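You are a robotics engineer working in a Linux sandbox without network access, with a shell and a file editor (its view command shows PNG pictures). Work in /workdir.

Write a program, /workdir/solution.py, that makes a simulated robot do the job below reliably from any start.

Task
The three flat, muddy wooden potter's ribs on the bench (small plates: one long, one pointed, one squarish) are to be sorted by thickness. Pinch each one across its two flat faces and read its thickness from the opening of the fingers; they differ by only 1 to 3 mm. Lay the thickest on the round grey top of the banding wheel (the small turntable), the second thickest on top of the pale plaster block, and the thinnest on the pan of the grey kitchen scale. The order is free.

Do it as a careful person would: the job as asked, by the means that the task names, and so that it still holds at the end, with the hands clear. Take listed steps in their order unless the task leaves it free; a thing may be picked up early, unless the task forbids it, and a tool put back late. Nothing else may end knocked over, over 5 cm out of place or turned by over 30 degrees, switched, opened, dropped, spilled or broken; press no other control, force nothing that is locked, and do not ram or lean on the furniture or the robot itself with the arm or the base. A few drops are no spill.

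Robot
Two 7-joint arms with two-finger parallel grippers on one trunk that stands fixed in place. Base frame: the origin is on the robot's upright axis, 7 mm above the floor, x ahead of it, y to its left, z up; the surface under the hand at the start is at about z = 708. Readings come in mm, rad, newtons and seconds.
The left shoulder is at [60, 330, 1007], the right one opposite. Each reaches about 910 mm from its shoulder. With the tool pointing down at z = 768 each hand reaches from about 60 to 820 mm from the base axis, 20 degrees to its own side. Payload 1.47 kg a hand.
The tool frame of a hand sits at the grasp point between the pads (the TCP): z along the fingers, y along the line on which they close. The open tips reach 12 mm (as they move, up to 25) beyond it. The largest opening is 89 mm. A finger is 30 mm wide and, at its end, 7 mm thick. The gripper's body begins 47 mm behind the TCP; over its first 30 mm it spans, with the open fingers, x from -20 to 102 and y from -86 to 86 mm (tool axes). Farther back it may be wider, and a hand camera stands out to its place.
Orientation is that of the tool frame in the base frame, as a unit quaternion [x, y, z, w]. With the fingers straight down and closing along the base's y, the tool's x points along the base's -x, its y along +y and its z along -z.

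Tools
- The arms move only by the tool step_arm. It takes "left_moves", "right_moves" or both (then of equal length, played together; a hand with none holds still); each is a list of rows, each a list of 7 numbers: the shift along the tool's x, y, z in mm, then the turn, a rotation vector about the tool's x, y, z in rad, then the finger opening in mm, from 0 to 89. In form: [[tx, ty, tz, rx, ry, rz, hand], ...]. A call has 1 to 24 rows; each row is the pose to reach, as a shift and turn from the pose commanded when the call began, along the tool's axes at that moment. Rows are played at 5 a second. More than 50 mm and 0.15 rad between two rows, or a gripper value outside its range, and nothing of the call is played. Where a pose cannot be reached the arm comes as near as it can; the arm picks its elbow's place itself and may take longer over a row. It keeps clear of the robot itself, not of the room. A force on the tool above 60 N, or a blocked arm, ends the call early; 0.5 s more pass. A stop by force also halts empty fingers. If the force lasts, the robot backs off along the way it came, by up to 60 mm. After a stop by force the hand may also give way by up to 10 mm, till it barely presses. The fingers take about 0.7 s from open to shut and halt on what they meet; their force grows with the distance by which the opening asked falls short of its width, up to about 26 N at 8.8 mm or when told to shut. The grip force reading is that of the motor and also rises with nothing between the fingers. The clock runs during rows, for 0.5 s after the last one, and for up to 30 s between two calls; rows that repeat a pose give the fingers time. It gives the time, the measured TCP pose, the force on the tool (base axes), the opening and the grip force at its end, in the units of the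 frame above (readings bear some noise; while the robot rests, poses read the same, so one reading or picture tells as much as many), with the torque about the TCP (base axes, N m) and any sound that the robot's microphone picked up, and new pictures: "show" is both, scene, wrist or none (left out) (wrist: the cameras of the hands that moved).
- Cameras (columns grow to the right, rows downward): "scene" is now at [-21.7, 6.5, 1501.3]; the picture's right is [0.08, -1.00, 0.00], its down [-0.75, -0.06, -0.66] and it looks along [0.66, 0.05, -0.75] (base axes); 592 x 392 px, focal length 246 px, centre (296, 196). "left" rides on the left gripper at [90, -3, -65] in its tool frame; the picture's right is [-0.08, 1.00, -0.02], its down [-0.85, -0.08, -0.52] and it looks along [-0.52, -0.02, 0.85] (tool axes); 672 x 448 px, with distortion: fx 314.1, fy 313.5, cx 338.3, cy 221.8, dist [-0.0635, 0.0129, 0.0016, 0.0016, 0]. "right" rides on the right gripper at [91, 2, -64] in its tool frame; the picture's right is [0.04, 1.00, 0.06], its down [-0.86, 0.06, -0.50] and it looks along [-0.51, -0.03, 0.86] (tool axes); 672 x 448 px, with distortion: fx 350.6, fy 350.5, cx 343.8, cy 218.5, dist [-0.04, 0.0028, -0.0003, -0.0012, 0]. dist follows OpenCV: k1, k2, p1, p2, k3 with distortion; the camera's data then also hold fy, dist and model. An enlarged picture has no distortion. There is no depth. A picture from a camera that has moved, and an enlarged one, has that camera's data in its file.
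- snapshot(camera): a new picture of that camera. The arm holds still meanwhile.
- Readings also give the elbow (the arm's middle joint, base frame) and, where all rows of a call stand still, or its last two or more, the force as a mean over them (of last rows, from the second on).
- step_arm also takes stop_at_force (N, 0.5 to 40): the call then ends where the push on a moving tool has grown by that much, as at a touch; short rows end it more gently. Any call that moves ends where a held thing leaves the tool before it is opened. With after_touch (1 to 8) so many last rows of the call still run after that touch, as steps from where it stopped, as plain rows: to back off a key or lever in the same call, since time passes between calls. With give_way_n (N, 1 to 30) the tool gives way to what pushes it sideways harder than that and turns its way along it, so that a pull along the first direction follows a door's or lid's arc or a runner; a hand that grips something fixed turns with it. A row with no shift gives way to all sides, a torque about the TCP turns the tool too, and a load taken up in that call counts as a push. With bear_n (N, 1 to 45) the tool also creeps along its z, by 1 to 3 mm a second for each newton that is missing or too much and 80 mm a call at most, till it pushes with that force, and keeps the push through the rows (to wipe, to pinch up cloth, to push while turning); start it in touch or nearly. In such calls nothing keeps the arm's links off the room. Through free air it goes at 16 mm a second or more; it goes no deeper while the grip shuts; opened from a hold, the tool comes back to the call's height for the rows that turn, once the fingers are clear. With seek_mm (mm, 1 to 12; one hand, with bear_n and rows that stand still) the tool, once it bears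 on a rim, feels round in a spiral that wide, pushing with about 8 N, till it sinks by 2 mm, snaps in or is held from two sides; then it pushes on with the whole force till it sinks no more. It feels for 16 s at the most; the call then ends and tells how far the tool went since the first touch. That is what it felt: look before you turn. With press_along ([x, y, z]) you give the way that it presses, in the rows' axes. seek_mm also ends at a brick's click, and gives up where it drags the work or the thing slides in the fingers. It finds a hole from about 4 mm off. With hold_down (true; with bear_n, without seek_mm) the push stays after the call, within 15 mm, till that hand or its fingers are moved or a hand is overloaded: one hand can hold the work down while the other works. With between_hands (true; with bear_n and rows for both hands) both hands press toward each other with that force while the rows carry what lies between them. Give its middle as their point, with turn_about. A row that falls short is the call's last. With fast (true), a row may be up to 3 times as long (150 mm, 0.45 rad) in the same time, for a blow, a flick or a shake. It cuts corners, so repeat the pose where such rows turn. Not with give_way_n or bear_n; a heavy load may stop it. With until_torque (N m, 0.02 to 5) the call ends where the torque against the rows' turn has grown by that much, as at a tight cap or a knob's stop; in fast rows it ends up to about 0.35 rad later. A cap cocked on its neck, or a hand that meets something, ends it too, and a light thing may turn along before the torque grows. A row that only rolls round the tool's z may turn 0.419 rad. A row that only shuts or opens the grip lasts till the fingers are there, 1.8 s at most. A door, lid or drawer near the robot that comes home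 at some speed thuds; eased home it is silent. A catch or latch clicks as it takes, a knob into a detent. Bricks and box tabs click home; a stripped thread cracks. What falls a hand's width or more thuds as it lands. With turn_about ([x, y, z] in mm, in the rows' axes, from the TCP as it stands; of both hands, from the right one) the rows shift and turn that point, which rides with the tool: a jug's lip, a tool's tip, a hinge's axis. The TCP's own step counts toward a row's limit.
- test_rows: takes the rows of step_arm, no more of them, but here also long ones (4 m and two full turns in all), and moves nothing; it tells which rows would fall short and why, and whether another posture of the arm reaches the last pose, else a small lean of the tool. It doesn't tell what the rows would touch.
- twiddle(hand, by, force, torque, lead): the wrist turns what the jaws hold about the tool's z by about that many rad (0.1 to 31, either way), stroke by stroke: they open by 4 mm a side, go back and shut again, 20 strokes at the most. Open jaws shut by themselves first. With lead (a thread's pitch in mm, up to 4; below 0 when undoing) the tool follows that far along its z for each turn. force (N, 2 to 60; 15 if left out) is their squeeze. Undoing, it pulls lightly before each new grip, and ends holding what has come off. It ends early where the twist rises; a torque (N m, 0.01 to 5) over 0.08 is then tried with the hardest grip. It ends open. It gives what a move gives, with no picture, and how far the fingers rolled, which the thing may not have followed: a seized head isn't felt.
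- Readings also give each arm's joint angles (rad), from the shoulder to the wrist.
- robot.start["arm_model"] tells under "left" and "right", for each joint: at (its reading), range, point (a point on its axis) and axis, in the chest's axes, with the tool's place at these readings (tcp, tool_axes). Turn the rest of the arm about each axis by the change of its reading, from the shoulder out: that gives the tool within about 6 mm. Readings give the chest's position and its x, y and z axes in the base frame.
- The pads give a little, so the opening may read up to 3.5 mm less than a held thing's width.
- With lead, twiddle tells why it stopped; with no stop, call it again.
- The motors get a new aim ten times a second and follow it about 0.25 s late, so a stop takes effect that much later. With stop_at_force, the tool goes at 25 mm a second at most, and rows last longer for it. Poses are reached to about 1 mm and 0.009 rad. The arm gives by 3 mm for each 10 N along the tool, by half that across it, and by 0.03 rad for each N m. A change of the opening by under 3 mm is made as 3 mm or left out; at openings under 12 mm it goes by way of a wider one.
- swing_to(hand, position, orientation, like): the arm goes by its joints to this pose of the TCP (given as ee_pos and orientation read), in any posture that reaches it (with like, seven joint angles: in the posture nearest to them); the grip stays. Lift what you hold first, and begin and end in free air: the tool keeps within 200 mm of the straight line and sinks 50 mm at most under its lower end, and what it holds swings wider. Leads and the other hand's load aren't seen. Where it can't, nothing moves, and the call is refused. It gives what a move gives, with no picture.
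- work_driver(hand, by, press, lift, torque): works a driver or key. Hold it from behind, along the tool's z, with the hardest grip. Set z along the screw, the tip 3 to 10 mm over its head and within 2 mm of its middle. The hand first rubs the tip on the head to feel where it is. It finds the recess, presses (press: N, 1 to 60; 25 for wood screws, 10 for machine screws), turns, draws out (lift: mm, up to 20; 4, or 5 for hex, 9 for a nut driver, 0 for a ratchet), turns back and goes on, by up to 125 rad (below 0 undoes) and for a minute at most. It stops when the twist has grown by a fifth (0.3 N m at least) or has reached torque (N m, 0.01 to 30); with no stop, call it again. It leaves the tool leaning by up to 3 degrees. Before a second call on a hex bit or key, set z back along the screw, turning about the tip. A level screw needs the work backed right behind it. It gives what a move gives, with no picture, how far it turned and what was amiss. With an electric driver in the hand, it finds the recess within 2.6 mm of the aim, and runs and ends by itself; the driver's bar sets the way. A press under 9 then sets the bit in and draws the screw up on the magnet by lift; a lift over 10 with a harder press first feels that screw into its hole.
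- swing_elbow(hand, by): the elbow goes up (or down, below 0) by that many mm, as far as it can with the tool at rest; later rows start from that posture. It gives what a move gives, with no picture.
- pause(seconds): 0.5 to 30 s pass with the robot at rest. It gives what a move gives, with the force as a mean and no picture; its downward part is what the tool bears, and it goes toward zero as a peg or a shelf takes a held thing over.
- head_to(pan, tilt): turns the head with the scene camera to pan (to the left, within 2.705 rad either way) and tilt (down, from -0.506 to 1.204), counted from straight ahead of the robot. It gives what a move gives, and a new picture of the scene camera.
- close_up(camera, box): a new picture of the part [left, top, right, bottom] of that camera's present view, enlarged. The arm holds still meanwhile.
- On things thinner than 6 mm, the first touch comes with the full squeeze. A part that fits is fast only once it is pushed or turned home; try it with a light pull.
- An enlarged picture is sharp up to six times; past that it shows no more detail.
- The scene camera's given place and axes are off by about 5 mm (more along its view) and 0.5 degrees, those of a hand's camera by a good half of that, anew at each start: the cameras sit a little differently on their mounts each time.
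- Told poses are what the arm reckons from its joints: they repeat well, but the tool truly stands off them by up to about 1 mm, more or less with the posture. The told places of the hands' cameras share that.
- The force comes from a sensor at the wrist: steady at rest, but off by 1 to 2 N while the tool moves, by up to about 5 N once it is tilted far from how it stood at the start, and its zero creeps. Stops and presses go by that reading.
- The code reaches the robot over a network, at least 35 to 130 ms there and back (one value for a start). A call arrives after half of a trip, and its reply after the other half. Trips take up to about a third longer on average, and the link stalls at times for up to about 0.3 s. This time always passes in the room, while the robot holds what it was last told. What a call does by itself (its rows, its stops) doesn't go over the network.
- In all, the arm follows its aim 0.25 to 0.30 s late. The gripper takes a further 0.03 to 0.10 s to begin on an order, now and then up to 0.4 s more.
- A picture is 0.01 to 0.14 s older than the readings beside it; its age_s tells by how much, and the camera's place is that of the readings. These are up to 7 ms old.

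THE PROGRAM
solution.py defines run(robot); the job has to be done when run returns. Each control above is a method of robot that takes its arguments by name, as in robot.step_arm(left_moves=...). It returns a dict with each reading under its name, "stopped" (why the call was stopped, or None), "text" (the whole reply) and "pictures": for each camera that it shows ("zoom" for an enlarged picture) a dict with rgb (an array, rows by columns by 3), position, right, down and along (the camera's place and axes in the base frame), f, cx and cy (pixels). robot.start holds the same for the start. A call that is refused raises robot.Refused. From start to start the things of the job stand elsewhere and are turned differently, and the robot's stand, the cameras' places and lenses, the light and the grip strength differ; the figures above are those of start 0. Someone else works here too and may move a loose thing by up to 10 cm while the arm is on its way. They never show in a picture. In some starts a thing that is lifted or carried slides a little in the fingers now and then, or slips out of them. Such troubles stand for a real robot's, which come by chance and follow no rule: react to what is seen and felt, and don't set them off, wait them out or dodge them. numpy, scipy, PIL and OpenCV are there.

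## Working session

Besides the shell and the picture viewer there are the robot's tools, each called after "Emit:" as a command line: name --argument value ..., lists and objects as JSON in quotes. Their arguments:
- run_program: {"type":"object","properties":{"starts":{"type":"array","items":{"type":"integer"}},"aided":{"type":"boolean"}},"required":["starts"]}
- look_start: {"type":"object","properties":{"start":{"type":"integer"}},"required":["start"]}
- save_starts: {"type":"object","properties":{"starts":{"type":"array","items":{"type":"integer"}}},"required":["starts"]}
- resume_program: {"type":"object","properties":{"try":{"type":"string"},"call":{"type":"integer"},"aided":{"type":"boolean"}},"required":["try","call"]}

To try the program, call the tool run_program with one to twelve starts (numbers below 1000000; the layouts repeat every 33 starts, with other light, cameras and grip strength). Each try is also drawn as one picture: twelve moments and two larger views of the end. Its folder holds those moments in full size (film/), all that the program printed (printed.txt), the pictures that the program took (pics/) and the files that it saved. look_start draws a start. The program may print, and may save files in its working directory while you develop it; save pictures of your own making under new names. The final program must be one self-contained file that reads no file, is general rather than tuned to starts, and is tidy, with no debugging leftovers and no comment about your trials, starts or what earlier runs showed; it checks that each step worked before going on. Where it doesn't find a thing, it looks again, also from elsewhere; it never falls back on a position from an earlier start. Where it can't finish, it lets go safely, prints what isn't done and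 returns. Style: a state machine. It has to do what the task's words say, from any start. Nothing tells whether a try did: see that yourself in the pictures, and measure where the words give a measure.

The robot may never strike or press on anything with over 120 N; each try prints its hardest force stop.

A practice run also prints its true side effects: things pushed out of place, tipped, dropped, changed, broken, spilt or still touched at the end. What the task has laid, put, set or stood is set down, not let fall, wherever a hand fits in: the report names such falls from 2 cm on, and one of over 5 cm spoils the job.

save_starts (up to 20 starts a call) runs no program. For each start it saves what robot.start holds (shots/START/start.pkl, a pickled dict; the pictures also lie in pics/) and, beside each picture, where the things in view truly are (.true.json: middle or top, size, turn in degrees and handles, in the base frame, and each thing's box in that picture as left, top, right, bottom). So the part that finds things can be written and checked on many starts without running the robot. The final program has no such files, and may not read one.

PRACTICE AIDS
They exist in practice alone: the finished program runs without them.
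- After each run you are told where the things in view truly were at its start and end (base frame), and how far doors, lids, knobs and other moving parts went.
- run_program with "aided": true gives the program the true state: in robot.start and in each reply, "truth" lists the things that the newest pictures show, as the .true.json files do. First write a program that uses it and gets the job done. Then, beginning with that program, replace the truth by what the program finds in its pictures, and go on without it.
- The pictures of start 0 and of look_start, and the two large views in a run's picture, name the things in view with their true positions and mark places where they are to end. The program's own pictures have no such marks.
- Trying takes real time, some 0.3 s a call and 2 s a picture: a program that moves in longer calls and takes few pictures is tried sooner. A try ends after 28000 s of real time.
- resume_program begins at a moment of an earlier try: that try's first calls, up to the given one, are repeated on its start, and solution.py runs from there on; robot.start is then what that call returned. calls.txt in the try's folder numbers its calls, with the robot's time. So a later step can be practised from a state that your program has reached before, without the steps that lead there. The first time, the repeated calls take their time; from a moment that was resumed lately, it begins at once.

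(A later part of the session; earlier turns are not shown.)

```bash
cd /workdir && cat build.sh && cat dev/ctl.py
```

```text
cd /workdir; if [ "$1" = final ]; then cat dev/vis.py dev/ctl.py > solution.py; else cat dev/vis.py dev/ctl.py dev/dbg.py > solution.py; fi; python3 -m py_compile solution.py


# --------------------------------------------------------------------------- moving

FINGER_WIDTH = 30.0
WIDE_OPEN = 89.0
UP = np.array([0.0, 0.0, 1.0])


class Setback(Exception):
    """A step did not work out."""


def tip_length(opening):
    """How far the fingertips reach beyond the TCP."""
    return np.interp(opening, [0, 15, 30, 40, 50, 60, 70, 80, 89],
                     [24.3, 25.1, 24.8, 24.0, 22.7, 21.0, 18.6, 15.6, 11.9])


def heading(yaw, tilt=0.0):
    """Axes with x toward yaw and raised by tilt."""
    return Rotation.from_euler("ZY", [yaw, -tilt]).as_matrix()


def downward(yaw, lean=0.0):
    """Tool axes with the fingers down and the camera toward yaw; lean raises the camera."""
    return heading(yaw, lean) * [1, -1, -1]


class Link:
    """The robot, with its newest readings and its cameras."""

    def __init__(self, robot):
        self.robot, self.readings = robot, robot.start
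        self.cameras = dict(robot.start["pictures"])
        self.mounts = {side: self.pose(side) for side in ("left", "right")}

    def call(self, control, **arguments):
        try:
            reply = getattr(self.robot, control)(**arguments)
        except self.robot.Refused as refusal:
            raise Setback(f"{control} was refused: {refusal}") from None
        if "left_ee_pos" in reply:
            self.readings = reply
        return reply

    def pose(self, side):
        return (np.array(self.readings[side + "_ee_pos"], float),
                Rotation.from_quat(self.readings[side + "_orientation"]).as_matrix())

    def turn_head(self, pan, tilt):
        self.cameras["scene"] = self.call("head_to", pan=pan, tilt=tilt)["pictures"]["scene"]

    def camera(self, name):
        """A camera's data as it stands now."""
        camera = self.cameras[name]
        if name not in self.mounts:
            return camera
        (then, axes_then), (now, axes_now) = self.mounts[name], self.pose(name)
        turn = axes_now @ axes_then.T
        return {**camera, "position": now + turn @ (camera["position"] - then),
                **{key: turn @ camera[key] for key in ("right", "down", "along")}}

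    def picture_of(self, name, points):
        """An enlarged picture that holds these points, as far as the camera sees them."""
        camera = self.camera(name)
        size = np.array(camera["rgb"].shape[1::-1])
        pixels = np.clip(project(camera, points), 0, size)
        half = size / 2 * np.clip((np.ptp(pixels, axis=0) / size).max(), 0.17, 1.0)
        middle = np.clip((pixels.min(0) + pixels.max(0)) / 2, half, size - half)
        box = [int(value) for value in (*(middle - half), *(middle + half))]
        return self.call("close_up", camera=name, box=box)["pictures"]["zoom"]

    def view(self, name, middle, radius, origin, axes=np.eye(3)):
        """A new view of a circle in a plane."""
        picture = self.picture_of(name, origin + lifted(circle(radius, middle), 0) @ axes.T)
        corner = (radius + 10) * (1 + 1j)
        return View([picture], middle - corner, middle + corner, 0.5 if radius < 140 else 1.0,
                    origin, axes)


class Arm:
    """One arm: what it can reach, and its moves."""

    def __init__(self, link, side):
        self.link, self.side = link, side
        start = link.robot.start
        model = {key: np.array(value) for key, value in start["arm_model"][side].items()}
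        chest, chest_axes = np.array(start["chest position"]), np.array(start["chest axes"])
        self.rest, self.limits = model["at"], model["range"].T
        self.pivots, self.hinges = chest + model["point"] @ chest_axes, model["axis"] @ chest_axes
        self.tool = chest + model["tcp"] @ chest_axes, (model["tool_axes"] @ chest_axes).T
        self.shoulder = flat(self.pivots[0])
        self.asked = WIDE_OPEN

    def pose(self):
        return self.link.pose(self.side)

    def opening(self):
        return self.link.readings[self.side + "_opening"]

    def bearing(self, point):
        return np.angle(point - self.shoulder)

    def forward(self, joints):
        """The tool's pose at these joint angles, and its Jacobian (lengths in units of 300 mm)."""
        turn, shift, pivots, hinges = np.eye(3), np.zeros(3), [], []
        steps = Rotation.from_rotvec(self.hinges * (joints - self.rest)[:, None]).as_matrix()
        for pivot, hinge, step in zip(self.pivots, self.hinges, steps):
            pivots.append(turn @ pivot + shift)
            hinges.append(turn @ hinge)
            turn, shift = turn @ step, shift + turn @ (pivot - step @ pivot)
        position = turn @ self.tool[0] + shift
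        jacobian = np.hstack([np.cross(hinges, position - pivots) / 300, hinges]).T
        return position, turn @ self.tool[1], jacobian

    def posture(self, position, axes):
        """Joint angles that reach a pose with the elbow up and room to spare, or None."""
        swivel = self.bearing(flat(position - 250 * axes[:, 2])) * self.hinges[0, 2]
        joints, free = np.array([swivel, 0, 0, 1.6, 0, 1.4, 0]), [0, 1, 3, 4, 5, 6]
        _, now, jacobian = self.forward(joints)
        joints[6] = np.arctan2(np.cross(now[:, 0], axes[:, 0]) @ jacobian[3:, 6],
                               now[:, 0] @ axes[:, 0])
        for _ in range(40):
            place, now, jacobian = self.forward(joints)
            error = np.r_[(position - place) / 300, Rotation.from_matrix(axes @ now.T).as_rotvec()]
            if np.linalg.norm(error) < 2e-3:
                joints[[4, 6]] = wrap(joints[[4, 6]])
                inside = (joints > self.limits[0] + 0.1) & (joints < self.limits[1] - 0.1)
                return joints if inside.all() and joints[3] > 0.7 else None
            part = jacobian[:, free]
            change = part.T @ np.linalg.solve(part @ part.T + 1e-3 * np.eye(6), error)
            joints[free] += change * min(1, 0.4 / abs(change).max())
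        return None

    def reaches(self, *poses):
        return all(self.posture(*pose) is not None for pose in poses)

    def check_arrival(self, reply, position, axes):
        place, now = self.pose()
        if reply["stopped"]:
            raise Setback(reply["stopped"])
        if (np.linalg.norm(place - position) > 8
                or Rotation.from_matrix(now.T @ axes).magnitude() > 0.06):
            raise Setback(f"the {self.side} hand fell short of its aim")

    def swing(self, position, axes):
        """Takes the empty hand through free air to a pose, with the elbow up."""
        joints = self.posture(position, axes)
        if joints is None:
            raise Setback(f"a pose is out of the {self.side} hand's reach")
        reply = self.link.call("swing_to", hand=self.side, position=position.tolist(),
                               orientation=Rotation.from_matrix(axes).as_quat().tolist(),
                               like=joints.tolist())
        self.check_arrival(reply, position, axes)

    def play(self, poses, **options):
        place, now = self.pose()
        rows = [[*(now.T @ (position - place)), *Rotation.from_matrix(now.T @ axes).as_rotvec(),
                 self.asked] for position, axes in poses]
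        return self.link.call("step_arm", **{self.side + "_moves": np.array(rows).tolist()},
                              **options)

    def follow(self, poses, **options):
        for first in range(0, len(poses), 24):
            part = poses[first:first + 24]
            self.check_arrival(self.play(part, **options), *part[-1])

    def line(self, position, axes, stride):
        place, now = self.pose()
        turn = Rotation.from_matrix(now.T @ axes).as_rotvec()
        count = 1 + int(max(np.linalg.norm(position - place) / stride, np.linalg.norm(turn) / 0.1))
        return [(place + share * (position - place),
                 now @ Rotation.from_rotvec(share * turn).as_matrix())
                for share in np.arange(1, count + 1) / count]

    def move(self, position, axes, stride=20, **options):
        self.follow(self.line(position, axes, stride), **options)

    def shift(self, offset, stride=20):
        position, axes = self.pose()
        self.move(position + offset, axes, stride)

    def feel(self, position, axes, force=3):
        """Moves slowly toward a pose; tells whether it touched something on the way."""
        poses = self.line(position, axes, 2.5)
        return any(self.play(poses[first:first + 24], stop_at_force=force)["stopped"]
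                   for first in range(0, len(poses), 24))

    def grip(self, opening):
        self.asked = float(np.clip(opening, 0, WIDE_OPEN))
        self.play([self.pose()] * 3)
        return self.opening()


@dataclass
class Grip:
    """A hold on a rib's edges.

    The grip's frame lies in the rib's underside, between the fingertips, with x toward the camera.
    """
    arm: Arm
    lean: float
    width: float
    rib: Fit  # in the grip's frame

    def tcp(self):
        """The TCP in the grip's frame: the fingertips' lowest corners lie in its plane."""
        contact = min(FINGER_WIDTH, RIB_HEIGHT / np.tan(max(self.lean, 0.01)))
        corner = np.array([-FINGER_WIDTH / 2, 0, tip_length(self.width)])
        return np.array([-contact / 2, 0, 0]) - downward(0, self.lean) @ corner

    def tool_pose(self, point, z, yaw, tilt=0.0):
        return lifted(point, z) + heading(yaw, tilt) @ self.tcp(), downward(yaw, tilt + self.lean)

    def frame(self):
        position, axes = self.arm.pose()
        axes = axes @ downward(0, self.lean).T
        return position - axes @ self.tcp(), axes

    def over(self, place, yaw):
        """Where the grip has to be for the rib's middle to be over a place."""
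        return place - self.rib.at * cis(yaw)

    def carry(self, point, z, yaw, tilt=0.0):
        """Moves straight to a pose, turning the way round that the wrist allows."""
        origin, axes = self.frame()
        begin = np.r_[origin, wrap(np.angle(flat(axes[:, 0])) - self.arm.bearing(flat(origin))),
                      np.arcsin(axes[2, 0])]
        end = np.r_[lifted(point, z), wrap(yaw - self.arm.bearing(point)), tilt]
        count = 1 + int(np.linalg.norm((end - begin) / [20, 20, 20, 0.1, 0.1]))
        self.arm.follow([self.tool_pose(flat(way), way[2], way[3] + self.arm.bearing(flat(way)),
                                        way[4]) for way in np.linspace(begin, end, count + 1)[1:]])


def grip_line(rib):
    """Where to hold a rib between its two most parallel edges: the point, the direction of those
    edges, and the width."""
    corners = rib.outline() - rib.at
    sides = list(zip(corners, np.roll(corners, -1)))
    options = []
    for (a, b), (c, d) in combinations(sides, 2):
        wedge = np.angle((c - d) / (b - a))
        yaw = np.angle(b - a) + wedge / 2
        xa, xb, xc, xd = (np.array([a, b, c, d]) * cis(-yaw)).real
        first, last = max(xa, xd), min(xb, xc)
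        if last - first > 20:
            options.append((abs(wedge) + abs(np.clip(0, first + 10, last - 10)) / 50, yaw,
                            np.clip(0, first + 10, last - 10)))
    _, yaw, x = min(options)
    rim = rim_samples(corners * cis(-yaw), 1.0)[0]
    across = rim.imag[abs(rim.real - x) < FINGER_WIDTH / 2]
    return rib.at + complex(x, (across.min() + across.max()) / 2) * cis(yaw), yaw, np.ptp(across)


# --------------------------------------------------------------------------- the job

BENCH_ABOUT = 712.0  # until the bench has been touched
WORK_LOW, WORK_HIGH = 200 - 620j, 1120 + 620j
WORK_MIDDLE, WORK_RADIUS = 250 + 0j, 700.0
LOOK_HEIGHT, HOVER_HEIGHT, CARRY_HEIGHT = 120.0, 25.0, 48.0
OFFER_HEIGHT, OFFER_YAW, OFFER_TILT = 65.0, np.pi / 2, -0.7
LOOK_LEAN = 0.3
PINCH_OPENING = 26.0
LIKELY, SURE = 0.5, 0.68  # scores of a fit
MOST_SETBACKS = 16


class State(Enum):
    TOUCH_BENCH = auto()
    SURVEY = auto()
    SEARCH = auto()
    PLAN = auto()
    PICK = auto()
    MEASURE = auto()
    PUT_DOWN = auto()
    DELIVER = auto()
    RECOVER = auto()
    FINISH = auto()


class Job:
    """The state machine: each state is the method of its name and returns the next state."""

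    def __init__(self, robot):
        self.link = Link(robot)
        self.holder, self.gauge = self.arms = Arm(self.link, "left"), Arm(self.link, "right")
        self.bench = None      # its height
        self.places = {}       # shape: where it lies
        self.overview = None   # the head's newest view
        self.mistaken = []     # fits that a closer look did not bear out
        self.thickness = {}    # rib: the opening of the fingers across its faces
        self.misses = dict.fromkeys(RIBS, 0)
        self.setbacks = 0
        self.surveyed = False  # nothing was handled since the last survey
        self.rib = None        # the rib in work
        self.order = None      # its arm, the lean of the fingers, and the state after the pick
        self.spot = None       # where on the bench it may be put down
        self.grip = None       # the hold on it

    def run(self):
        state = State.TOUCH_BENCH
        while state is not None:
            try:
                state = getattr(self, state.name.lower())()
            except Setback as setback:
                print(f"{state.name}: {setback}")
                self.setbacks += 1
                state = State.RECOVER if self.setbacks < MOST_SETBACKS + 3 else State.FINISH

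    # ---- what is where

    def stand_for(self, rib):
        ranking = sorted(RIBS, key=lambda other: -self.thickness[other])
        return STANDS[ranking.index(rib)]

    def is_laid(self, rib):
        if len(self.thickness) < len(RIBS):
            return False
        fit, stand = self.places.get(rib), self.places.get(self.stand_for(rib))
        return (fit is not None and stand is not None and fit.level == stand.shape.height
                and abs(fit.at - stand.at) < 0.3 * stand.shape.radius + LEEWAY[stand.shape] / 2)
< truncated lines 335-393 >
...0, 220, 15)[:, None]).ravel()
        merit = np.minimum(self.clearance(spots), 90) - 0.1 * abs(spots - (420 + 30j))
        return spots[np.argsort(-merit)]

    def look_for(self, arm, fit, radius, least, turned=True):
        """Finds a thing anew with a hand's camera, near where it was."""
        shape = fit.shape
        view = self.link.view(arm.side, fit.at, shape.radius + radius, self.bench * UP)
        fits = view.find(shape, fit.at, radius, fit.level, like=None if turned else fit)
        if not fits or fits[0].score < least:
            raise Setback(f"the {shape.name} is not where it was")
        self.places[shape] = fits[0]
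        return fits[0]

    def check_grip(self):
        """Makes sure that the rib is still held, and sees how it sits in the fingers."""
        grip = self.grip
        if grip.arm.opening() < 0.6 * grip.width:
            raise Setback(f"the {self.rib.name} has left the fingers")
        grip.width = grip.arm.opening()
        view = self.link.view(grip.arm.side, 0j, 70, *grip.frame())
        fits = view.find(self.rib, 0j, 30, like=grip.rib)
        if not fits or fits[0].score < 0.4:
            raise Setback(f"the {self.rib.name} sits askew in the fingers")
        grip.rib = fits[0]

    # ---- planning

    def pick_yaws(self, arm, lean):
        """The headings with which an arm can pick up the rib in work, the best first."""
        fit = self.places[self.rib]
        point, along, width = grip_line(fit)
        grip, z = Grip(arm, lean, width, fit), self.bench + fit.level
        yaws = np.array([yaw for yaw in (along, along + np.pi) if arm.reaches(
            grip.tool_pose(point, z, yaw), grip.tool_pose(point, z + LOOK_HEIGHT, yaw))])
        if len(yaws) < 2:
            return yaws
        twist = abs(wrap(yaws - arm.bearing(point)))
        camera_room = np.minimum(self.clearance(point + 90 * cis(yaws)), 40)
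        return yaws[np.argsort(twist - camera_room / 10)]

    def laying_pose(self, grip, stand, spare=0.0):
        """The place for the rib, as near a stand's middle as the arm reaches, and the heading."""
        outward = grip.arm.bearing(stand.at)
        yaw = outward
        if stand.shape is BLOCK:  # its top is small: the rib goes lengthwise
            sides = np.roll(stand.outline(), -1) - stand.outline()
            yaw += wrap(np.angle((sides ** 2).sum()) - 2 * outward) / 2
        z = self.bench + stand.shape.height
        for short in np.arange(0, LEEWAY[stand.shape] + 1, 5):
            place = stand.at - short * cis(outward)
            point = grip.over(place + spare * cis(outward), yaw)
            if grip.arm.reaches(grip.tool_pose(point, z, yaw),
                                grip.tool_pose(point, z + HOVER_HEIGHT, yaw)):
                return place, yaw
        return None

    def couriers(self):
        """The arms and leans with which the rib in work can be laid on its stand, the best first.

        Leaning fingers reach farther, but hold less of the rib's edges.
        """
        stand, options = self.places[self.stand_for(self.rib)], []
        for arm in self.arms:
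            for lean in (0.0, 0.1, 0.2, 0.3):
                pose = self.laying_pose(Grip(arm, lean, 45, Fit(self.rib, 0j, 0)), stand, spare=10)
                if pose is not None:
                    cost = (abs(pose[0] - stand.at) + 400 * lean ** 2
                            + 0.01 * abs(stand.at - arm.shoulder))
                    options.append((cost, arm, lean))
        return [option[1:] for option in sorted(options, key=lambda option: option[0])]

    def pinch_pose(self, origin, axes, back):
        """The gauging hand's pose across the free end of the held rib, drawn back by so much."""
        rim = rim_samples(self.grip.rib.outline(), 1.0)[0]
        edge = -FINGER_WIDTH / 2 - 5
        end = rim[rim.real < edge - 4]
        if len(end) == 0 or end.real.min() > edge - 11:
            raise Setback(f"too little of the {self.rib.name} stands out of the fingers")
        middle = (end.imag.min() + end.imag.max()) / 2
        x, y, z = axes.T
        return (origin + axes @ [edge - tip_length(15) - back, middle, RIB_HEIGHT / 2],
                np.column_stack([-y, -z, x]))

    # ---- handling

    def set_down(self, place, yaw, level):
        """Lowers the held rib till it touches, lets go and rises."""
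        grip, z = self.grip, self.bench + level
        point = grip.over(place, yaw)
        grip.arm.move(*grip.tool_pose(point, z + 15, yaw), stop_at_force=5)
        goal = grip.tool_pose(point, z - 8, yaw)
        touched = grip.arm.feel(*goal)
        if touched and grip.frame()[0][2] > z + 5:  # a rib that hangs askew turns flat
            touched = grip.arm.feel(*goal, force=8)
        if not touched or grip.frame()[0][2] > z + 9:
            raise Setback(f"the {self.rib.name} did not touch down at the right height")
        self.let_go(level)

    def let_go(self, level):
        grip = self.grip
        origin, axes = grip.frame()
        yaw = np.angle(flat(axes[:, 0]))
        grip.arm.grip(grip.width + 14)
        self.grip = None
        self.places[self.rib] = replace(grip.rib, at=flat(origin) + grip.rib.at * cis(yaw),
                                        yaw=grip.rib.yaw + yaw, level=level)
        grip.arm.shift(HOVER_HEIGHT * UP, stride=8)
        grip.arm.asked = WIDE_OPEN
        inward = -cis(grip.arm.bearing(flat(origin)))
        far = np.clip(abs(flat(origin) - grip.arm.shoulder) - 600, 0, 40)
        grip.arm.shift(lifted(far * inward, LOOK_HEIGHT - HOVER_HEIGHT))

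    # ---- states

    def touch_bench(self):
        """Finds the bench's height by touching a free spot."""
        self.places = {}
        self.locate(self.look_over_bench())
        arm, spot = self.holder, self.free_spots()[0]
        axes = downward(arm.bearing(spot))
        arm.grip(30)
        arm.swing(lifted(spot, BENCH_ABOUT + 150), axes)
        arm.move(lifted(spot, BENCH_ABOUT + 55), axes, stop_at_force=5)
        if not arm.feel(lifted(spot, BENCH_ABOUT - 4), axes):
            raise Setback("the fingers did not meet the bench")
        self.bench = arm.pose()[0][2] - tip_length(arm.opening())
        arm.shift(LOOK_HEIGHT * UP)
        return State.PLAN if len(self.places) == len(RIBS + STANDS) else State.SURVEY

    def survey(self):
        """Finds all things anew with the head's camera."""
        self.places = {}
        self.locate(self.look_over_bench())
        self.surveyed = True
        return State.PLAN if len(self.places) == len(RIBS + STANDS) else State.SEARCH

    def search(self):
        """Looks with the hands' cameras for what the head has not found."""
        self.mistaken = []
        for arm in self.arms:
            for x, y in ((480, 100), (480, 400), (680, 380), (660, 120)):
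                point = complex(x, y * np.sign(arm.shoulder.imag))
                if len(self.places) < len(RIBS + STANDS):
                    arm.swing(lifted(point, self.bench + 290), downward(arm.bearing(point), 0.4))
                    self.locate(self.link.view(arm.side, point, 280, self.bench * UP))
            self.park(arm)
        return State.PLAN

    def plan(self):
        """Chooses the next rib to measure or to deliver, and the hand for it."""
        unmeasured = [rib for rib in RIBS if rib not in self.thickness]
        due = unmeasured or [rib for rib in RIBS if not self.is_laid(rib)]
        if not due:
            return State.FINISH if self.surveyed else State.SURVEY
        for self.rib in sorted(due, key=self.misses.get):
            if self.rib not in self.places:
                continue
            if unmeasured:
                orders = [(self.holder, 0.0, State.MEASURE)]
            elif self.stand_for(self.rib) in self.places:
                orders = [(arm, lean, State.DELIVER) for arm, lean in self.couriers()]
            else:
                continue
            if orders:  # failing those, a hand brings the rib to where both reach it
                orders += [(arm, lean, State.PUT_DOWN) for lean in (0.0, 0.2, 0.35)
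                           for arm in self.arms]
            for self.order in orders:
                if len(self.pick_yaws(*self.order[:2])):
                    return State.PICK
        raise Setback("what is left to do is out of sight or out of reach")

    def pick(self):
        """Looks at the rib from above, takes it by its edges and lifts it."""
        arm, lean, then = self.order
        self.surveyed = False
        self.park(self.gauge if arm is self.holder else self.holder)
        yaws, fit = self.pick_yaws(arm, lean), self.places[self.rib]
        misses = self.misses[self.rib]
        self.misses[self.rib] += 1
        yaw, z = yaws[misses // 2 % len(yaws)], self.bench + fit.level
        point, _, width = grip_line(fit)
        grip = Grip(arm, lean, width, fit)
        if arm.asked < WIDE_OPEN:
            arm.grip(WIDE_OPEN)
        arm.swing(*grip.tool_pose(point, z + LOOK_HEIGHT, yaw))
        self.mistaken.append(fit)
        fit = self.look_for(arm, fit, 60, SURE)
        self.mistaken.pop()
        for settled in (False, False, True):
            point, along, grip.width = grip_line(fit)
            yaw += wrap(2 * (along - yaw)) / 2
            arm.asked = min(grip.width + (20, 12, 8)[misses % 3], WIDE_OPEN)
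            arm.move(*grip.tool_pose(point, z + 70, yaw))
            arm.move(*grip.tool_pose(point, z + HOVER_HEIGHT, yaw), stop_at_force=5)
            before, fit = fit, self.look_for(arm, fit, 30, LIKELY, turned=False)
            if abs(fit.at - before.at) < 8 and fit.turned_like(before, 0.1):
                break
        else:
            raise Setback(f"the {self.rib.name} does not lie still")

        point, along, _ = grip_line(fit)
        yaw += wrap(2 * (along - yaw)) / 2
        grip.rib = replace(fit, at=(fit.at - point) * cis(-yaw), yaw=fit.yaw - yaw, level=0.0)
        growth = (tip_length(grip.width - 3) - tip_length(arm.asked)) * np.cos(lean)
        arm.move(*grip.tool_pose(point, z + 12, yaw))
        touched = arm.feel(*grip.tool_pose(point, z - growth - 8, yaw))
        if not touched or grip.frame()[0][2] + growth > z + 3.5 + 0.06 * fit.level:
            raise Setback(f"the fingers did not get down beside the {self.rib.name}")
        arm.shift(growth * UP)
        opening = arm.grip(0)
        if not -12 < opening - grip.width < 4:
            arm.grip(grip.width + 14)
            raise Setback(f"the fingers did not close on the {self.rib.name}")
        self.grip, grip.width = grip, opening
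        self.spot = (fit.at, yaw) if fit.level == 0 and then is not State.PUT_DOWN else None
        arm.shift(CARRY_HEIGHT * UP, stride=10)
        self.check_grip()
        self.misses[self.rib] = 0
        return then

    def measure(self):
        """Hands the rib to the other hand across its faces, reads the opening and takes it back."""
        grip, gauge, z = self.grip, self.gauge, self.bench + OFFER_HEIGHT
        axes = heading(OFFER_YAW, OFFER_TILT)
        spot = next((spot for spot in self.free_spots()
                     if grip.arm.reaches(grip.tool_pose(spot, z, OFFER_YAW, OFFER_TILT))
                     and gauge.reaches(self.pinch_pose(lifted(spot, z), axes, 0),
                                       self.pinch_pose(lifted(spot, z), axes, 150))), None)
        if spot is None:
            raise Setback("there is no place for the hands to meet")
        grip.carry(spot, self.bench + CARRY_HEIGHT, OFFER_YAW)
        grip.carry(spot, z, OFFER_YAW, OFFER_TILT)
        gauge.swing(*self.pinch_pose(*grip.frame(), 150))
        gauge.asked = PINCH_OPENING
        gauge.move(*self.pinch_pose(*grip.frame(), 65))
        self.check_grip()
        gauge.move(*self.pinch_pose(*grip.frame(), 50))
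        gauge.move(*self.pinch_pose(*grip.frame(), 0), stride=4, stop_at_force=5)
        gauge.grip(0)
        grip.arm.grip(grip.width + 12)
        readings = [self.link.call("pause", seconds=0.5)[gauge.side + "_opening"] for _ in range(3)]
        grip.arm.shift(1.5 * grip.arm.pose()[1][:, 2])
        if abs(grip.arm.grip(0) - grip.width) > 8:
            raise Setback(f"the {self.rib.name} was not taken back")
        self.clear_gauge()
        if not (0.8 < min(readings) and max(readings) < min(readings) + 0.4 < 14):
            raise Setback(f"the openings {readings} give no thickness")
        self.thickness[self.rib] = float(np.mean(readings))
        print(f"{self.rib.name}: the fingers read {self.thickness[self.rib]:.1f} mm")
        return State.PUT_DOWN

    def clear_gauge(self):
        self.gauge.grip(PINCH_OPENING)
        self.gauge.shift(-150 * self.gauge.pose()[1][:, 2])
        self.park(self.gauge)

    def put_down(self):
        """Sets the held rib down where it lay, or else on a free spot."""
        grip, z = self.grip, self.bench + CARRY_HEIGHT
        if self.spot is None:
            place = self.free_spots()[0]
            self.spot = place, grip.arm.bearing(place)
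        (place, yaw), self.spot = self.spot, None
        grip.carry(grip.over(place, yaw), max(z, grip.frame()[0][2] - 20), yaw)
        self.set_down(place, yaw, 0.0)
        return State.PLAN

    def deliver(self):
        """Carries the rib to its stand, looks where that is now, and lays the rib on it."""
        grip, stand = self.grip, self.places[self.stand_for(self.rib)]
        shape, tilt = stand.shape, LOOK_LEAN - grip.lean
        z = self.bench + shape.height
        grip.arm.shift(max(0, z + HOVER_HEIGHT - grip.frame()[0][2]) * UP)
        for _ in range(3):
            place, yaw = self.reachable_laying_pose(stand)
            grip.carry(place + min(-20, shape.radius - 110) * cis(yaw), z + LOOK_HEIGHT, yaw, tilt)
            before, stand = stand, self.look_for(grip.arm, stand, 110, 0.3, turned=False)
            if abs(stand.at - before.at) < 35:
                break
        else:
            raise Setback(f"the {shape.name} does not stand still")
        place, yaw = self.reachable_laying_pose(stand)
        grip.carry(grip.over(place, yaw), z + HOVER_HEIGHT, yaw)
        self.check_grip()
        self.set_down(*self.reachable_laying_pose(stand), shape.height)
        self.look_for(grip.arm, self.places[self.rib], 40, LIKELY)
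        return State.PLAN

    def reachable_laying_pose(self, stand):
        pose = self.laying_pose(self.grip, stand)
        if pose is None:
            raise Setback(f"the {stand.shape.name} is out of reach")
        return pose

    def recover(self):
        """Empties both hands and lifts them clear."""
        raise SystemExit

    def finish(self):
        for rib in RIBS:
            if self.is_laid(rib):
                print(f"The {rib.name} lies on the {self.stand_for(rib).name}.")
            else:
                print(f"Not done: the {rib.name} is not "
                      + ("on its place." if rib in self.thickness else "measured."))


def run(robot):
    Job(robot).run()
```

```bash
cd /workdir && cat dev/vis.py && cat dev/dbg.py && cat dev/t4.py
```

```text
"""Sorts three potter's ribs by thickness.

The left hand lifts each rib by its edges and hands it to the right one, which pinches it across
its flat faces and reads its opening. Then the ribs are laid, from thick to thin, on the banding
wheel, the plaster block and the kitchen scale. Things are found by their outlines.
"""
from dataclasses import dataclass, replace
from enum import Enum, auto
from itertools import combinations

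import cv2
import numpy as np
from scipy import ndimage, optimize
from scipy.spatial.transform import Rotation

# --------------------------------------------------------------------------- things
# Points of a plane are complex numbers x + iy in mm; a turn is a product with cis(angle).


def cis(angle):
    return np.exp(1j * angle)


def flat(point):
    return complex(point[0], point[1])


def lifted(point, z):
    point = np.asarray(point)
    return np.stack([point.real, point.imag, np.full(point.shape, z, float)], -1)


def wrap(angle):
    return (angle + np.pi) % (2 * np.pi) - np.pi


def circle(radius, middle=0):
    return middle + radius * cis(np.arange(72) * np.pi / 36)


def rounded_box(length, width, radius, middle=0):
    corners = [complex(a * (length / 2 - radius), b * (width / 2 - radius))
               for a, b in ((1, 1), (-1, 1), (-1, -1), (1, -1))]
    return np.concatenate([middle + corner + radius * cis((k + np.linspace(0, 1, 5)) * np.pi / 2)
                           for k, corner in enumerate(corners)])


def rim_samples(polygon, spacing):
    """Evenly spaced points on a counter-clockwise polygon, and its outward normals there."""
    sides = np.roll(polygon, -1) - polygon
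    ends = np.cumsum(abs(sides))
    way = np.arange(spacing / 2, ends[-1], spacing)
    k = np.searchsorted(ends, way)
    along = sides[k] / abs(sides[k])
    return polygon[k] + sides[k] + (way - ends[k]) * along, -1j * along


class Shape:
    """A thing's top face, its height and the depth of the side wall under the face.

    Its tint is +1 if it is more orange than the bench, -1 if it is greyer. Marks are further
    lines on the face. A ringed face is round, and its lines count however faint they are.
    """

    def __init__(self, name, outline, height, tint, wall=None, marks=(), two_sided=False,
                 ringed=False):
        self.name, self.height, self.tint, self.wall = name, height, tint, wall or height
        self.outline, self.ringed = np.array(outline, complex), ringed
        self.radius = abs(self.outline).max()
        self.faces = (False, True) if two_sided else (False,)
        self.yaws = [0.0] if ringed else np.arange(0, 2 * np.pi, 6 / self.radius)
        self.sizes = (1.02,) if self.radius < 55 else (0.97, 1.03)
        samples = [rim_samples(line, 2.0) for line in (self.outline, *marks)]
        self.points, self.normals = (np.concatenate(part) for part in zip(*samples))
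        self.on_rim = np.arange(len(self.points)) < len(samples[0][0])

    def agreement(self, edges, tints, normals, tint_weight):
        """How well edges and changes of tint agree with lines that have these normals."""
        if self.ringed:
            edges = edges / (abs(edges) + 0.01)
        back, tint = np.conj(normals), self.tint * tint_weight
        return ((edges * back ** 2).real - tint * (tints * back).real) / (1 + abs(tint))


RIB_HEIGHT = 6.0  # rough, for seeing and gripping only
RIBS = (
    Shape("long rib", [-29.1 - 29.3j, 13.9 - 8.2j, 45.4 + 0.4j, 30.1 + 25.7j, -34.1 + 4.8j,
                       -39.6 - 3.5j], RIB_HEIGHT, 1, two_sided=True),
    Shape("pointed rib", [-24.3 + 11.5j, 4.1 - 42.9j, 33.1 - 16.3j, 5.1 + 24.4j, -31.2 + 43.1j],
          RIB_HEIGHT, 1, two_sided=True),
    Shape("squarish rib", [-32.1 - 16.9j, 5.6 - 35.3j, 44.1 - 1j, 39.3 + 14.8j, -6.1 + 27.2j,
                           -36.9 + 27.7j], RIB_HEIGHT, 1, two_sided=True),
)
WHEEL = Shape("banding wheel", circle(107), 81.0, -1, wall=14,
              marks=[circle(radius) for radius in (15, 25, 35, 45, 55, 65, 80)], ringed=True)
BLOCK_TOP = np.array([-7 - 58.9j, 43.5 - 33.2j, 21.4 + 51.1j, -28.5 + 42.4j, -48.5 + 23.2j])
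BLOCK = Shape("plaster block", BLOCK_TOP, 34.0, 0, marks=[BLOCK_TOP], two_sided=True)
SCALE = Shape("kitchen scale", rounded_box(213, 165, 18, -18), 18.0, -1, wall=4,  # pan at 0
              marks=[rounded_box(24, 59, 1, -102), circle(9, -102 - 54j)] * 2)
STANDS = (WHEEL, BLOCK, SCALE)  # for the ribs from thick to thin
LEEWAY = {WHEEL: 45.0, BLOCK: 0.0, SCALE: 25.0}  # how far from the middle a rib may be laid


@dataclass
class Fit:
    """Where a shape lies in a plane, and how well the picture bears that out (0 to 1)."""
    shape: Shape
    at: complex
    yaw: float
    flipped: bool = False
    size: float = 1.0
    level: float = 0.0  # height of what it lies on, over the plane
    score: float = 0.0

    def turned(self, vectors):
        return (np.conj(vectors) if self.flipped else vectors) * cis(self.yaw)

    def turned_like(self, other, tolerance):
        return len(self.shape.yaws) == 1 or (self.flipped == other.flipped
                                             and abs(wrap(self.yaw - other.yaw)) < tolerance)

    def placed(self, points):
        return self.at + self.size * self.turned(points)

    def outline(self):
        return self.placed(self.shape.outline)[::-1 if self.flipped else 1]

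    def depth_of(self, point):
        """How far inside the outline a point lies; below zero outside."""
        contour = lifted(self.outline(), 0)[:, :2].astype(np.float32)
        return cv2.pointPolygonTest(contour, (float(point.real), float(point.imag)), True)


# --------------------------------------------------------------------------- seeing


def project(picture, points):
    rays = points - np.asarray(picture["position"])
    depth = np.maximum(rays @ picture["along"], 1.0)
    x, y = rays @ picture["right"] / depth, rays @ picture["down"] / depth
    if picture.get("dist") is not None:
        k1, k2, p1, p2, k3 = picture["dist"]
        r2 = np.minimum(x * x + y * y, 2.5)
        gain = 1 + r2 * (k1 + r2 * (k2 + r2 * k3))
        x, y = (x * gain + 2 * p1 * x * y + p2 * (r2 + 2 * x * x),
                y * gain + 2 * p2 * x * y + p1 * (r2 + 2 * y * y))
    return np.stack([picture["cx"] + picture["f"] * x,
                     picture["cy"] + picture.get("fy", picture["f"]) * y], -1)


class View:
    """Pictures from one camera place, laid out on a plane, with the direction of their edges."""

    def __init__(self, pictures, low, high, step, origin, axes=np.eye(3)):
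        self.low, self.step = low, step
        eye = axes.T @ (np.asarray(pictures[0]["position"]) - origin)
        self.foot, self.eye_height = flat(eye), eye[2]
        self.grid = (np.arange(low.real, high.real, step)[None, :]
                     + 1j * np.arange(low.imag, high.imag, step)[:, None])
        points = origin + lifted(self.grid, 0) @ axes.T
        self.colour = np.zeros((*self.grid.shape, 3), np.float32)
        slopes = np.zeros((*self.grid.shape, 3), np.complex64)
        best = np.full(self.grid.shape, 4.0)
        for picture in pictures:
            pixels = project(picture, points).astype(np.float32)
            margin = np.minimum(pixels, picture["rgb"].shape[1::-1] - pixels).min(-1)
            red, green, blue = cv2.split(np.log(picture["rgb"].astype(np.float32) + 15))
            colour = cv2.merge([(red + green + blue) / 3, 1.5 * (red - blue), 2 * (red - green)])
            colour = cv2.remap(colour, pixels - 0.5, None, cv2.INTER_LINEAR,
                               borderMode=cv2.BORDER_REPLICATE)
            colour = cv2.GaussianBlur(colour, (0, 0), 0.9)
            slope = cv2.Sobel(colour, -1, 1, 0) + 1j * cv2.Sobel(colour, -1, 0, 1)
            use = margin > best
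            best[use], self.colour[use], slopes[use] = margin[use], colour[use], slope[use] / 8
        self.seen = best > 4
        self.contrast = abs(slopes[..., 0]) / step
        energy = abs(slopes) ** 2
        self.sharp = ((slopes ** 2).sum(-1) / self.yardstick(energy.sum(-1)),
                      slopes[..., 1] / np.sqrt(self.yardstick(energy[..., 1])))
        self.soft = tuple(ndimage.gaussian_filter(field, 1.5 / step) for field in self.sharp)

    def yardstick(self, energy):
        """What an edge is weighed against: itself, the strongest one beside it, and the grain."""
        grain = np.median(energy[self.seen]) if self.seen.any() else 1.0
        strongest = ndimage.maximum_filter(energy, 5)
        return 0.7 * energy + 0.3 * strongest + 3 * grain + 1e-6

    def spread(self, height):
        """How much larger a face at this height appears on the plane."""
        return self.eye_height / (self.eye_height - height)

    def silhouette(self, fit):
        """The cells on which a thing's silhouette falls, and its outward normals there."""
        shape = fit.shape
        rays, normals = fit.placed(shape.points) - self.foot, fit.turned(shape.normals)
        wall_shows = shape.on_rim & ((rays * np.conj(normals)).real < 0)
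        heights = fit.level + shape.height - shape.wall * wall_shows
        return (self.foot + rays * self.spread(heights) - self.low) / self.step, normals

    def refine(self, fit, fields):
        def varied(x):
            return replace(fit, at=fit.at + complex(x[0], x[1]),
                           yaw=fit.yaw + x[2] / fit.shape.radius,
                           size=fit.size + x[3] / fit.shape.radius)

        def cost(x):
            trial = varied(x)
            cells, normals = self.silhouette(trial)
            edges, tints = (ndimage.map_coordinates(field, [cells.imag, cells.real], order=1)
                            for field in fields)
            return (5 * max(0.0, abs(trial.size - 1) - 0.09)
                    - fit.shape.agreement(edges, tints, normals, fit.shape.on_rim).mean())

        found = optimize.minimize(cost, np.zeros(4), method="Nelder-Mead", options=dict(
            initial_simplex=np.vstack([np.zeros(4), 1.5 * np.eye(4)]), xatol=0.1, fatol=1e-3))
        return replace(varied(found.x), score=-float(found.fun))

    def scan(self, trials, middle, radius):
        """Slides each trial over the plane within a circle; gives its best few places."""
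        cell, bins = 2.0, 48
        shape, skip = trials[0].shape, round(cell / self.step)
        spread = self.spread(trials[0].level + shape.height)
        places = self.foot + (self.grid[::skip, ::skip] - self.foot) / spread
        inside = abs(places - middle) < radius
        if not inside.any():
            return []
        window = ndimage.find_objects(inside.astype(int))[0]
        places, inside = places[window], inside[window]
        rows, columns = places.shape
        pad = int(1.1 * shape.radius * spread / cell)
        padded = tuple(slice(part.start, part.stop + 2 * pad) for part in window)
        edges, tints = (np.pad(field[::skip, ::skip], pad)[padded] for field in self.soft)
        votes = [cv2.dilate(shape.agreement(edges, tints, normal, 0.5).astype(np.float32), None)
                 for normal in cis(2 * np.pi * np.arange(bins) / bins)]
        few = slice(None, None, max(1, len(shape.points) // (300 if shape.ringed else 70)))
        peaks = []
        for trial in trials:
            offsets = np.round(trial.placed(shape.points[few]) * spread / cell) + pad * (1 + 1j)
            turns = np.round(np.angle(trial.turned(shape.normals[few])) * bins / (2 * np.pi))
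            total = np.where(inside, 0, -1e3).astype(np.float32)
            for x, y, k in np.array([offsets.real, offsets.imag, turns], int).T:
                total += votes[k][y:y + rows, x:x + columns]
            for _ in range(3):
                y, x = np.unravel_index(np.argmax(total), total.shape)
                if total[y, x] > 0:
                    peaks.append(replace(trial, at=places[y, x], score=total[y, x]))
                total[max(0, y - 15):y + 15, max(0, x - 15):x + 15] = 0
        return peaks

    def find(self, shape, middle, radius, level=0.0, like=None):
        """The likely places of a shape, best first; with like, only those turned much like it."""
        trials = [Fit(shape, 0j, yaw, flipped, size, level)
                  for flipped in shape.faces for yaw in shape.yaws for size in shape.sizes]
        if like is not None:
            trials = [trial for trial in trials if trial.turned_like(like, 0.7)]
        chosen = []
        for peak in sorted(self.scan(trials, middle, radius), key=lambda fit: -fit.score):
            near = [fit for fit in chosen if abs(peak.at - fit.at) < 25]
            if len(near) < 3 and not any(peak.turned_like(fit, 0.3) for fit in near):
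                chosen.append(peak)
            if len(chosen) >= (16 if radius > 200 else 5):
                break
        fine = self.soft if shape.ringed else self.sharp
        fits = [self.refine(self.refine(fit, self.soft), fine) for fit in chosen]
        return sorted(fits, key=lambda fit: -fit.score)

    def busy(self):
        """The cells that show edges of things (not specks of mud), or no bench at all."""
        labels, _ = ndimage.label(ndimage.binary_dilation(self.contrast > 0.04, iterations=2))
        long = np.array([False] + [max(labels[box].shape) * self.step > 45
                                   for box in ndimage.find_objects(labels)])
        light = self.colour[..., 0]
        return long[labels] | (light < np.median(light[self.seen]) - 0.7) | ~self.seen


# ---- development hooks
import pickle as _pk, time as _tm, traceback as _tb
_LOG=open('log.txt','w'); _V=[]; _J=[]
def _L(*a): print(*a,file=_LOG,flush=True)
def _f(f): return '%s(%.1f,%.1f) yaw%.0f%s sz%.2f lv%.0f s%.2f'%(f.shape.name[:5],f.at.real,f.at.imag,np.degrees(wrap(f.yaw)),'F' if f.flipped else '',f.size,f.level,f.score)
_call=Link.call; _n=[0]; _T={}
def _c(self,control,**k):
    r=_call(self,control,**k); _n[0]+=1
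    h=k.get('hand') or ('left' if 'left_moves' in k else 'right')
    if 'left_ee_pos' in r:
        _L('  #%d %.1f %s %s'%(_n[0],r['t'],control,h[0]),r[h+'_ee_pos'],'op',r[h+'_opening'],'F',r[h+'_force'],'g',r[h+'_grip_force'],'q3 %.2f q7 %.2f'%(r[h+'_joint angles'][2],r[h+'_joint angles'][6]),(r['stopped'] or '')[:110],[ (a,b) for a,b in r.items() if 'sound' in a or 'hear' in a] or '')
    for t in r.get('truth',[]):
        if 'rib' in t['name'] or 'block' in t['name']:
            v=(t.get('centre'),t.get('yaw'),t.get('tilt'))
            if _T.get(t['name'])!=v: _T[t['name']]=v; _L('     TRUE',t['name'][:6],*v)
    return r
Link.call=_c
_vi=View.__init__
def _v(self,pictures,*a):
    _vi(self,pictures,*a); self.rec=dict(n=_n[0],pics=[{**p,'rgb':cv2.imencode('.png',p['rgb'])[1]} for p in pictures],args=a,finds=[]); _V.append(self.rec)
View.__init__=_v
_fi=View.find
def _fd(self,shape,middle,radius,level=0.0,like=None):
    F=_fi(self,shape,middle,radius,level,like); d=lambda f:(f.at,f.yaw,f.flipped,f.size,f.level,f.score)
    self.rec['finds'].append((shape.name,middle,radius,level,like and d(like),[d(f) for f in F]))
    o=[f for f in F if abs(f.at-F[0].at)>12 or not f.turned_like(F[0],.2)]
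    if F and (F[0].score>.4 or len(self.rec['pics'])==1): _L('    find v%d r%d'%(len(_V)-1,radius),_f(F[0]),'next %.2f'%o[0].score if o else '')
    return F
View.find=_fd
def _w(name):
    m=getattr(Job,name)
    def g(self):
        _L('==',name,self.rib and self.rib.name,self.order and (self.order[0].side,self.order[1]),'bench',self.bench,'cpu %.0f'%_tm.process_time())
        try: r=m(self)
        except Setback as e: _L('!! SETBACK',e); raise
        if name in('survey','search','touch_bench'): _L('   places',[_f(f) for f in self.places.values()])
        return r
    setattr(Job,name,g)
for _s in State: _w(_s.name.lower())
_run=run
def run(robot):
    try: _run(robot)
    except BaseException: print(_tb.format_exc()[-700:])
    finally: _pk.dump(_V,open('views.pkl','wb'))
from t3 import *
def img(V,pics,origin,axes=np.eye(3)):
    out=np.zeros((*V.grid.shape,3),np.uint8); best=np.zeros(V.grid.shape)
    for p in pics:
        px=project(p,origin+lifted(V.grid,0)@axes.T).astype(np.float32); m=np.minimum(px,p['rgb'].shape[1::-1]-px).min(-1); u=m>best
        out[u]=cv2.remap(p['rgb'],px-.5,None,cv2.INTER_LINEAR)[u]; best[u]=m[u]
    return out
def draw(im,V,f,col=(255,0,0),k=1):
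    p=(V.foot+(f.outline()-V.foot)*V.spread(f.level+f.shape.height)-V.low)/V.step
    cv2.polylines(im,[(np.c_[p.real+.5,p.imag+.5]*k*16-8).astype(np.int32)],True,col,1,cv2.LINE_AA,4)
if __name__=='__main__':
  rows=[]
  for s,i in [(63,0),(53,0),(34,1),(63,1)]:
    S=pickle.load(open(f'../runs/005_start{s}/probe.pkl','rb')); T=S['T']; sh=RIBS[i]; c,a=tr(T,sh); z=T['long wooden rib']['foot_top_z'][0]; o=np.array([0,0,z]); row=[]
    for pics,st in [(S['tiles'],1.),([S[N[sh.name][0]+'z']],.5)]:
        V=View(pics,c-62-62j,c+61.9+61.9j,st,o); f=V.find(sh)[0]; k=2*st
        up=lambda a:cv2.resize(a,(248,248),interpolation=cv2.INTER_CUBIC)
        im=up(img(V,pics,o)); row.append(im.copy()); draw(im,V,f,(0,0,255),k); row.append(im)
        for ch in (1,2): row.append(cv2.cvtColor(up(cv2.normalize(V.colour[...,ch],None,0,255,cv2.NORM_MINMAX).astype(np.uint8)),cv2.COLOR_GRAY2RGB))
    rows.append(np.hstack(row))
  cv2.imwrite('a.png',np.vstack(rows)[...,::-1])
```

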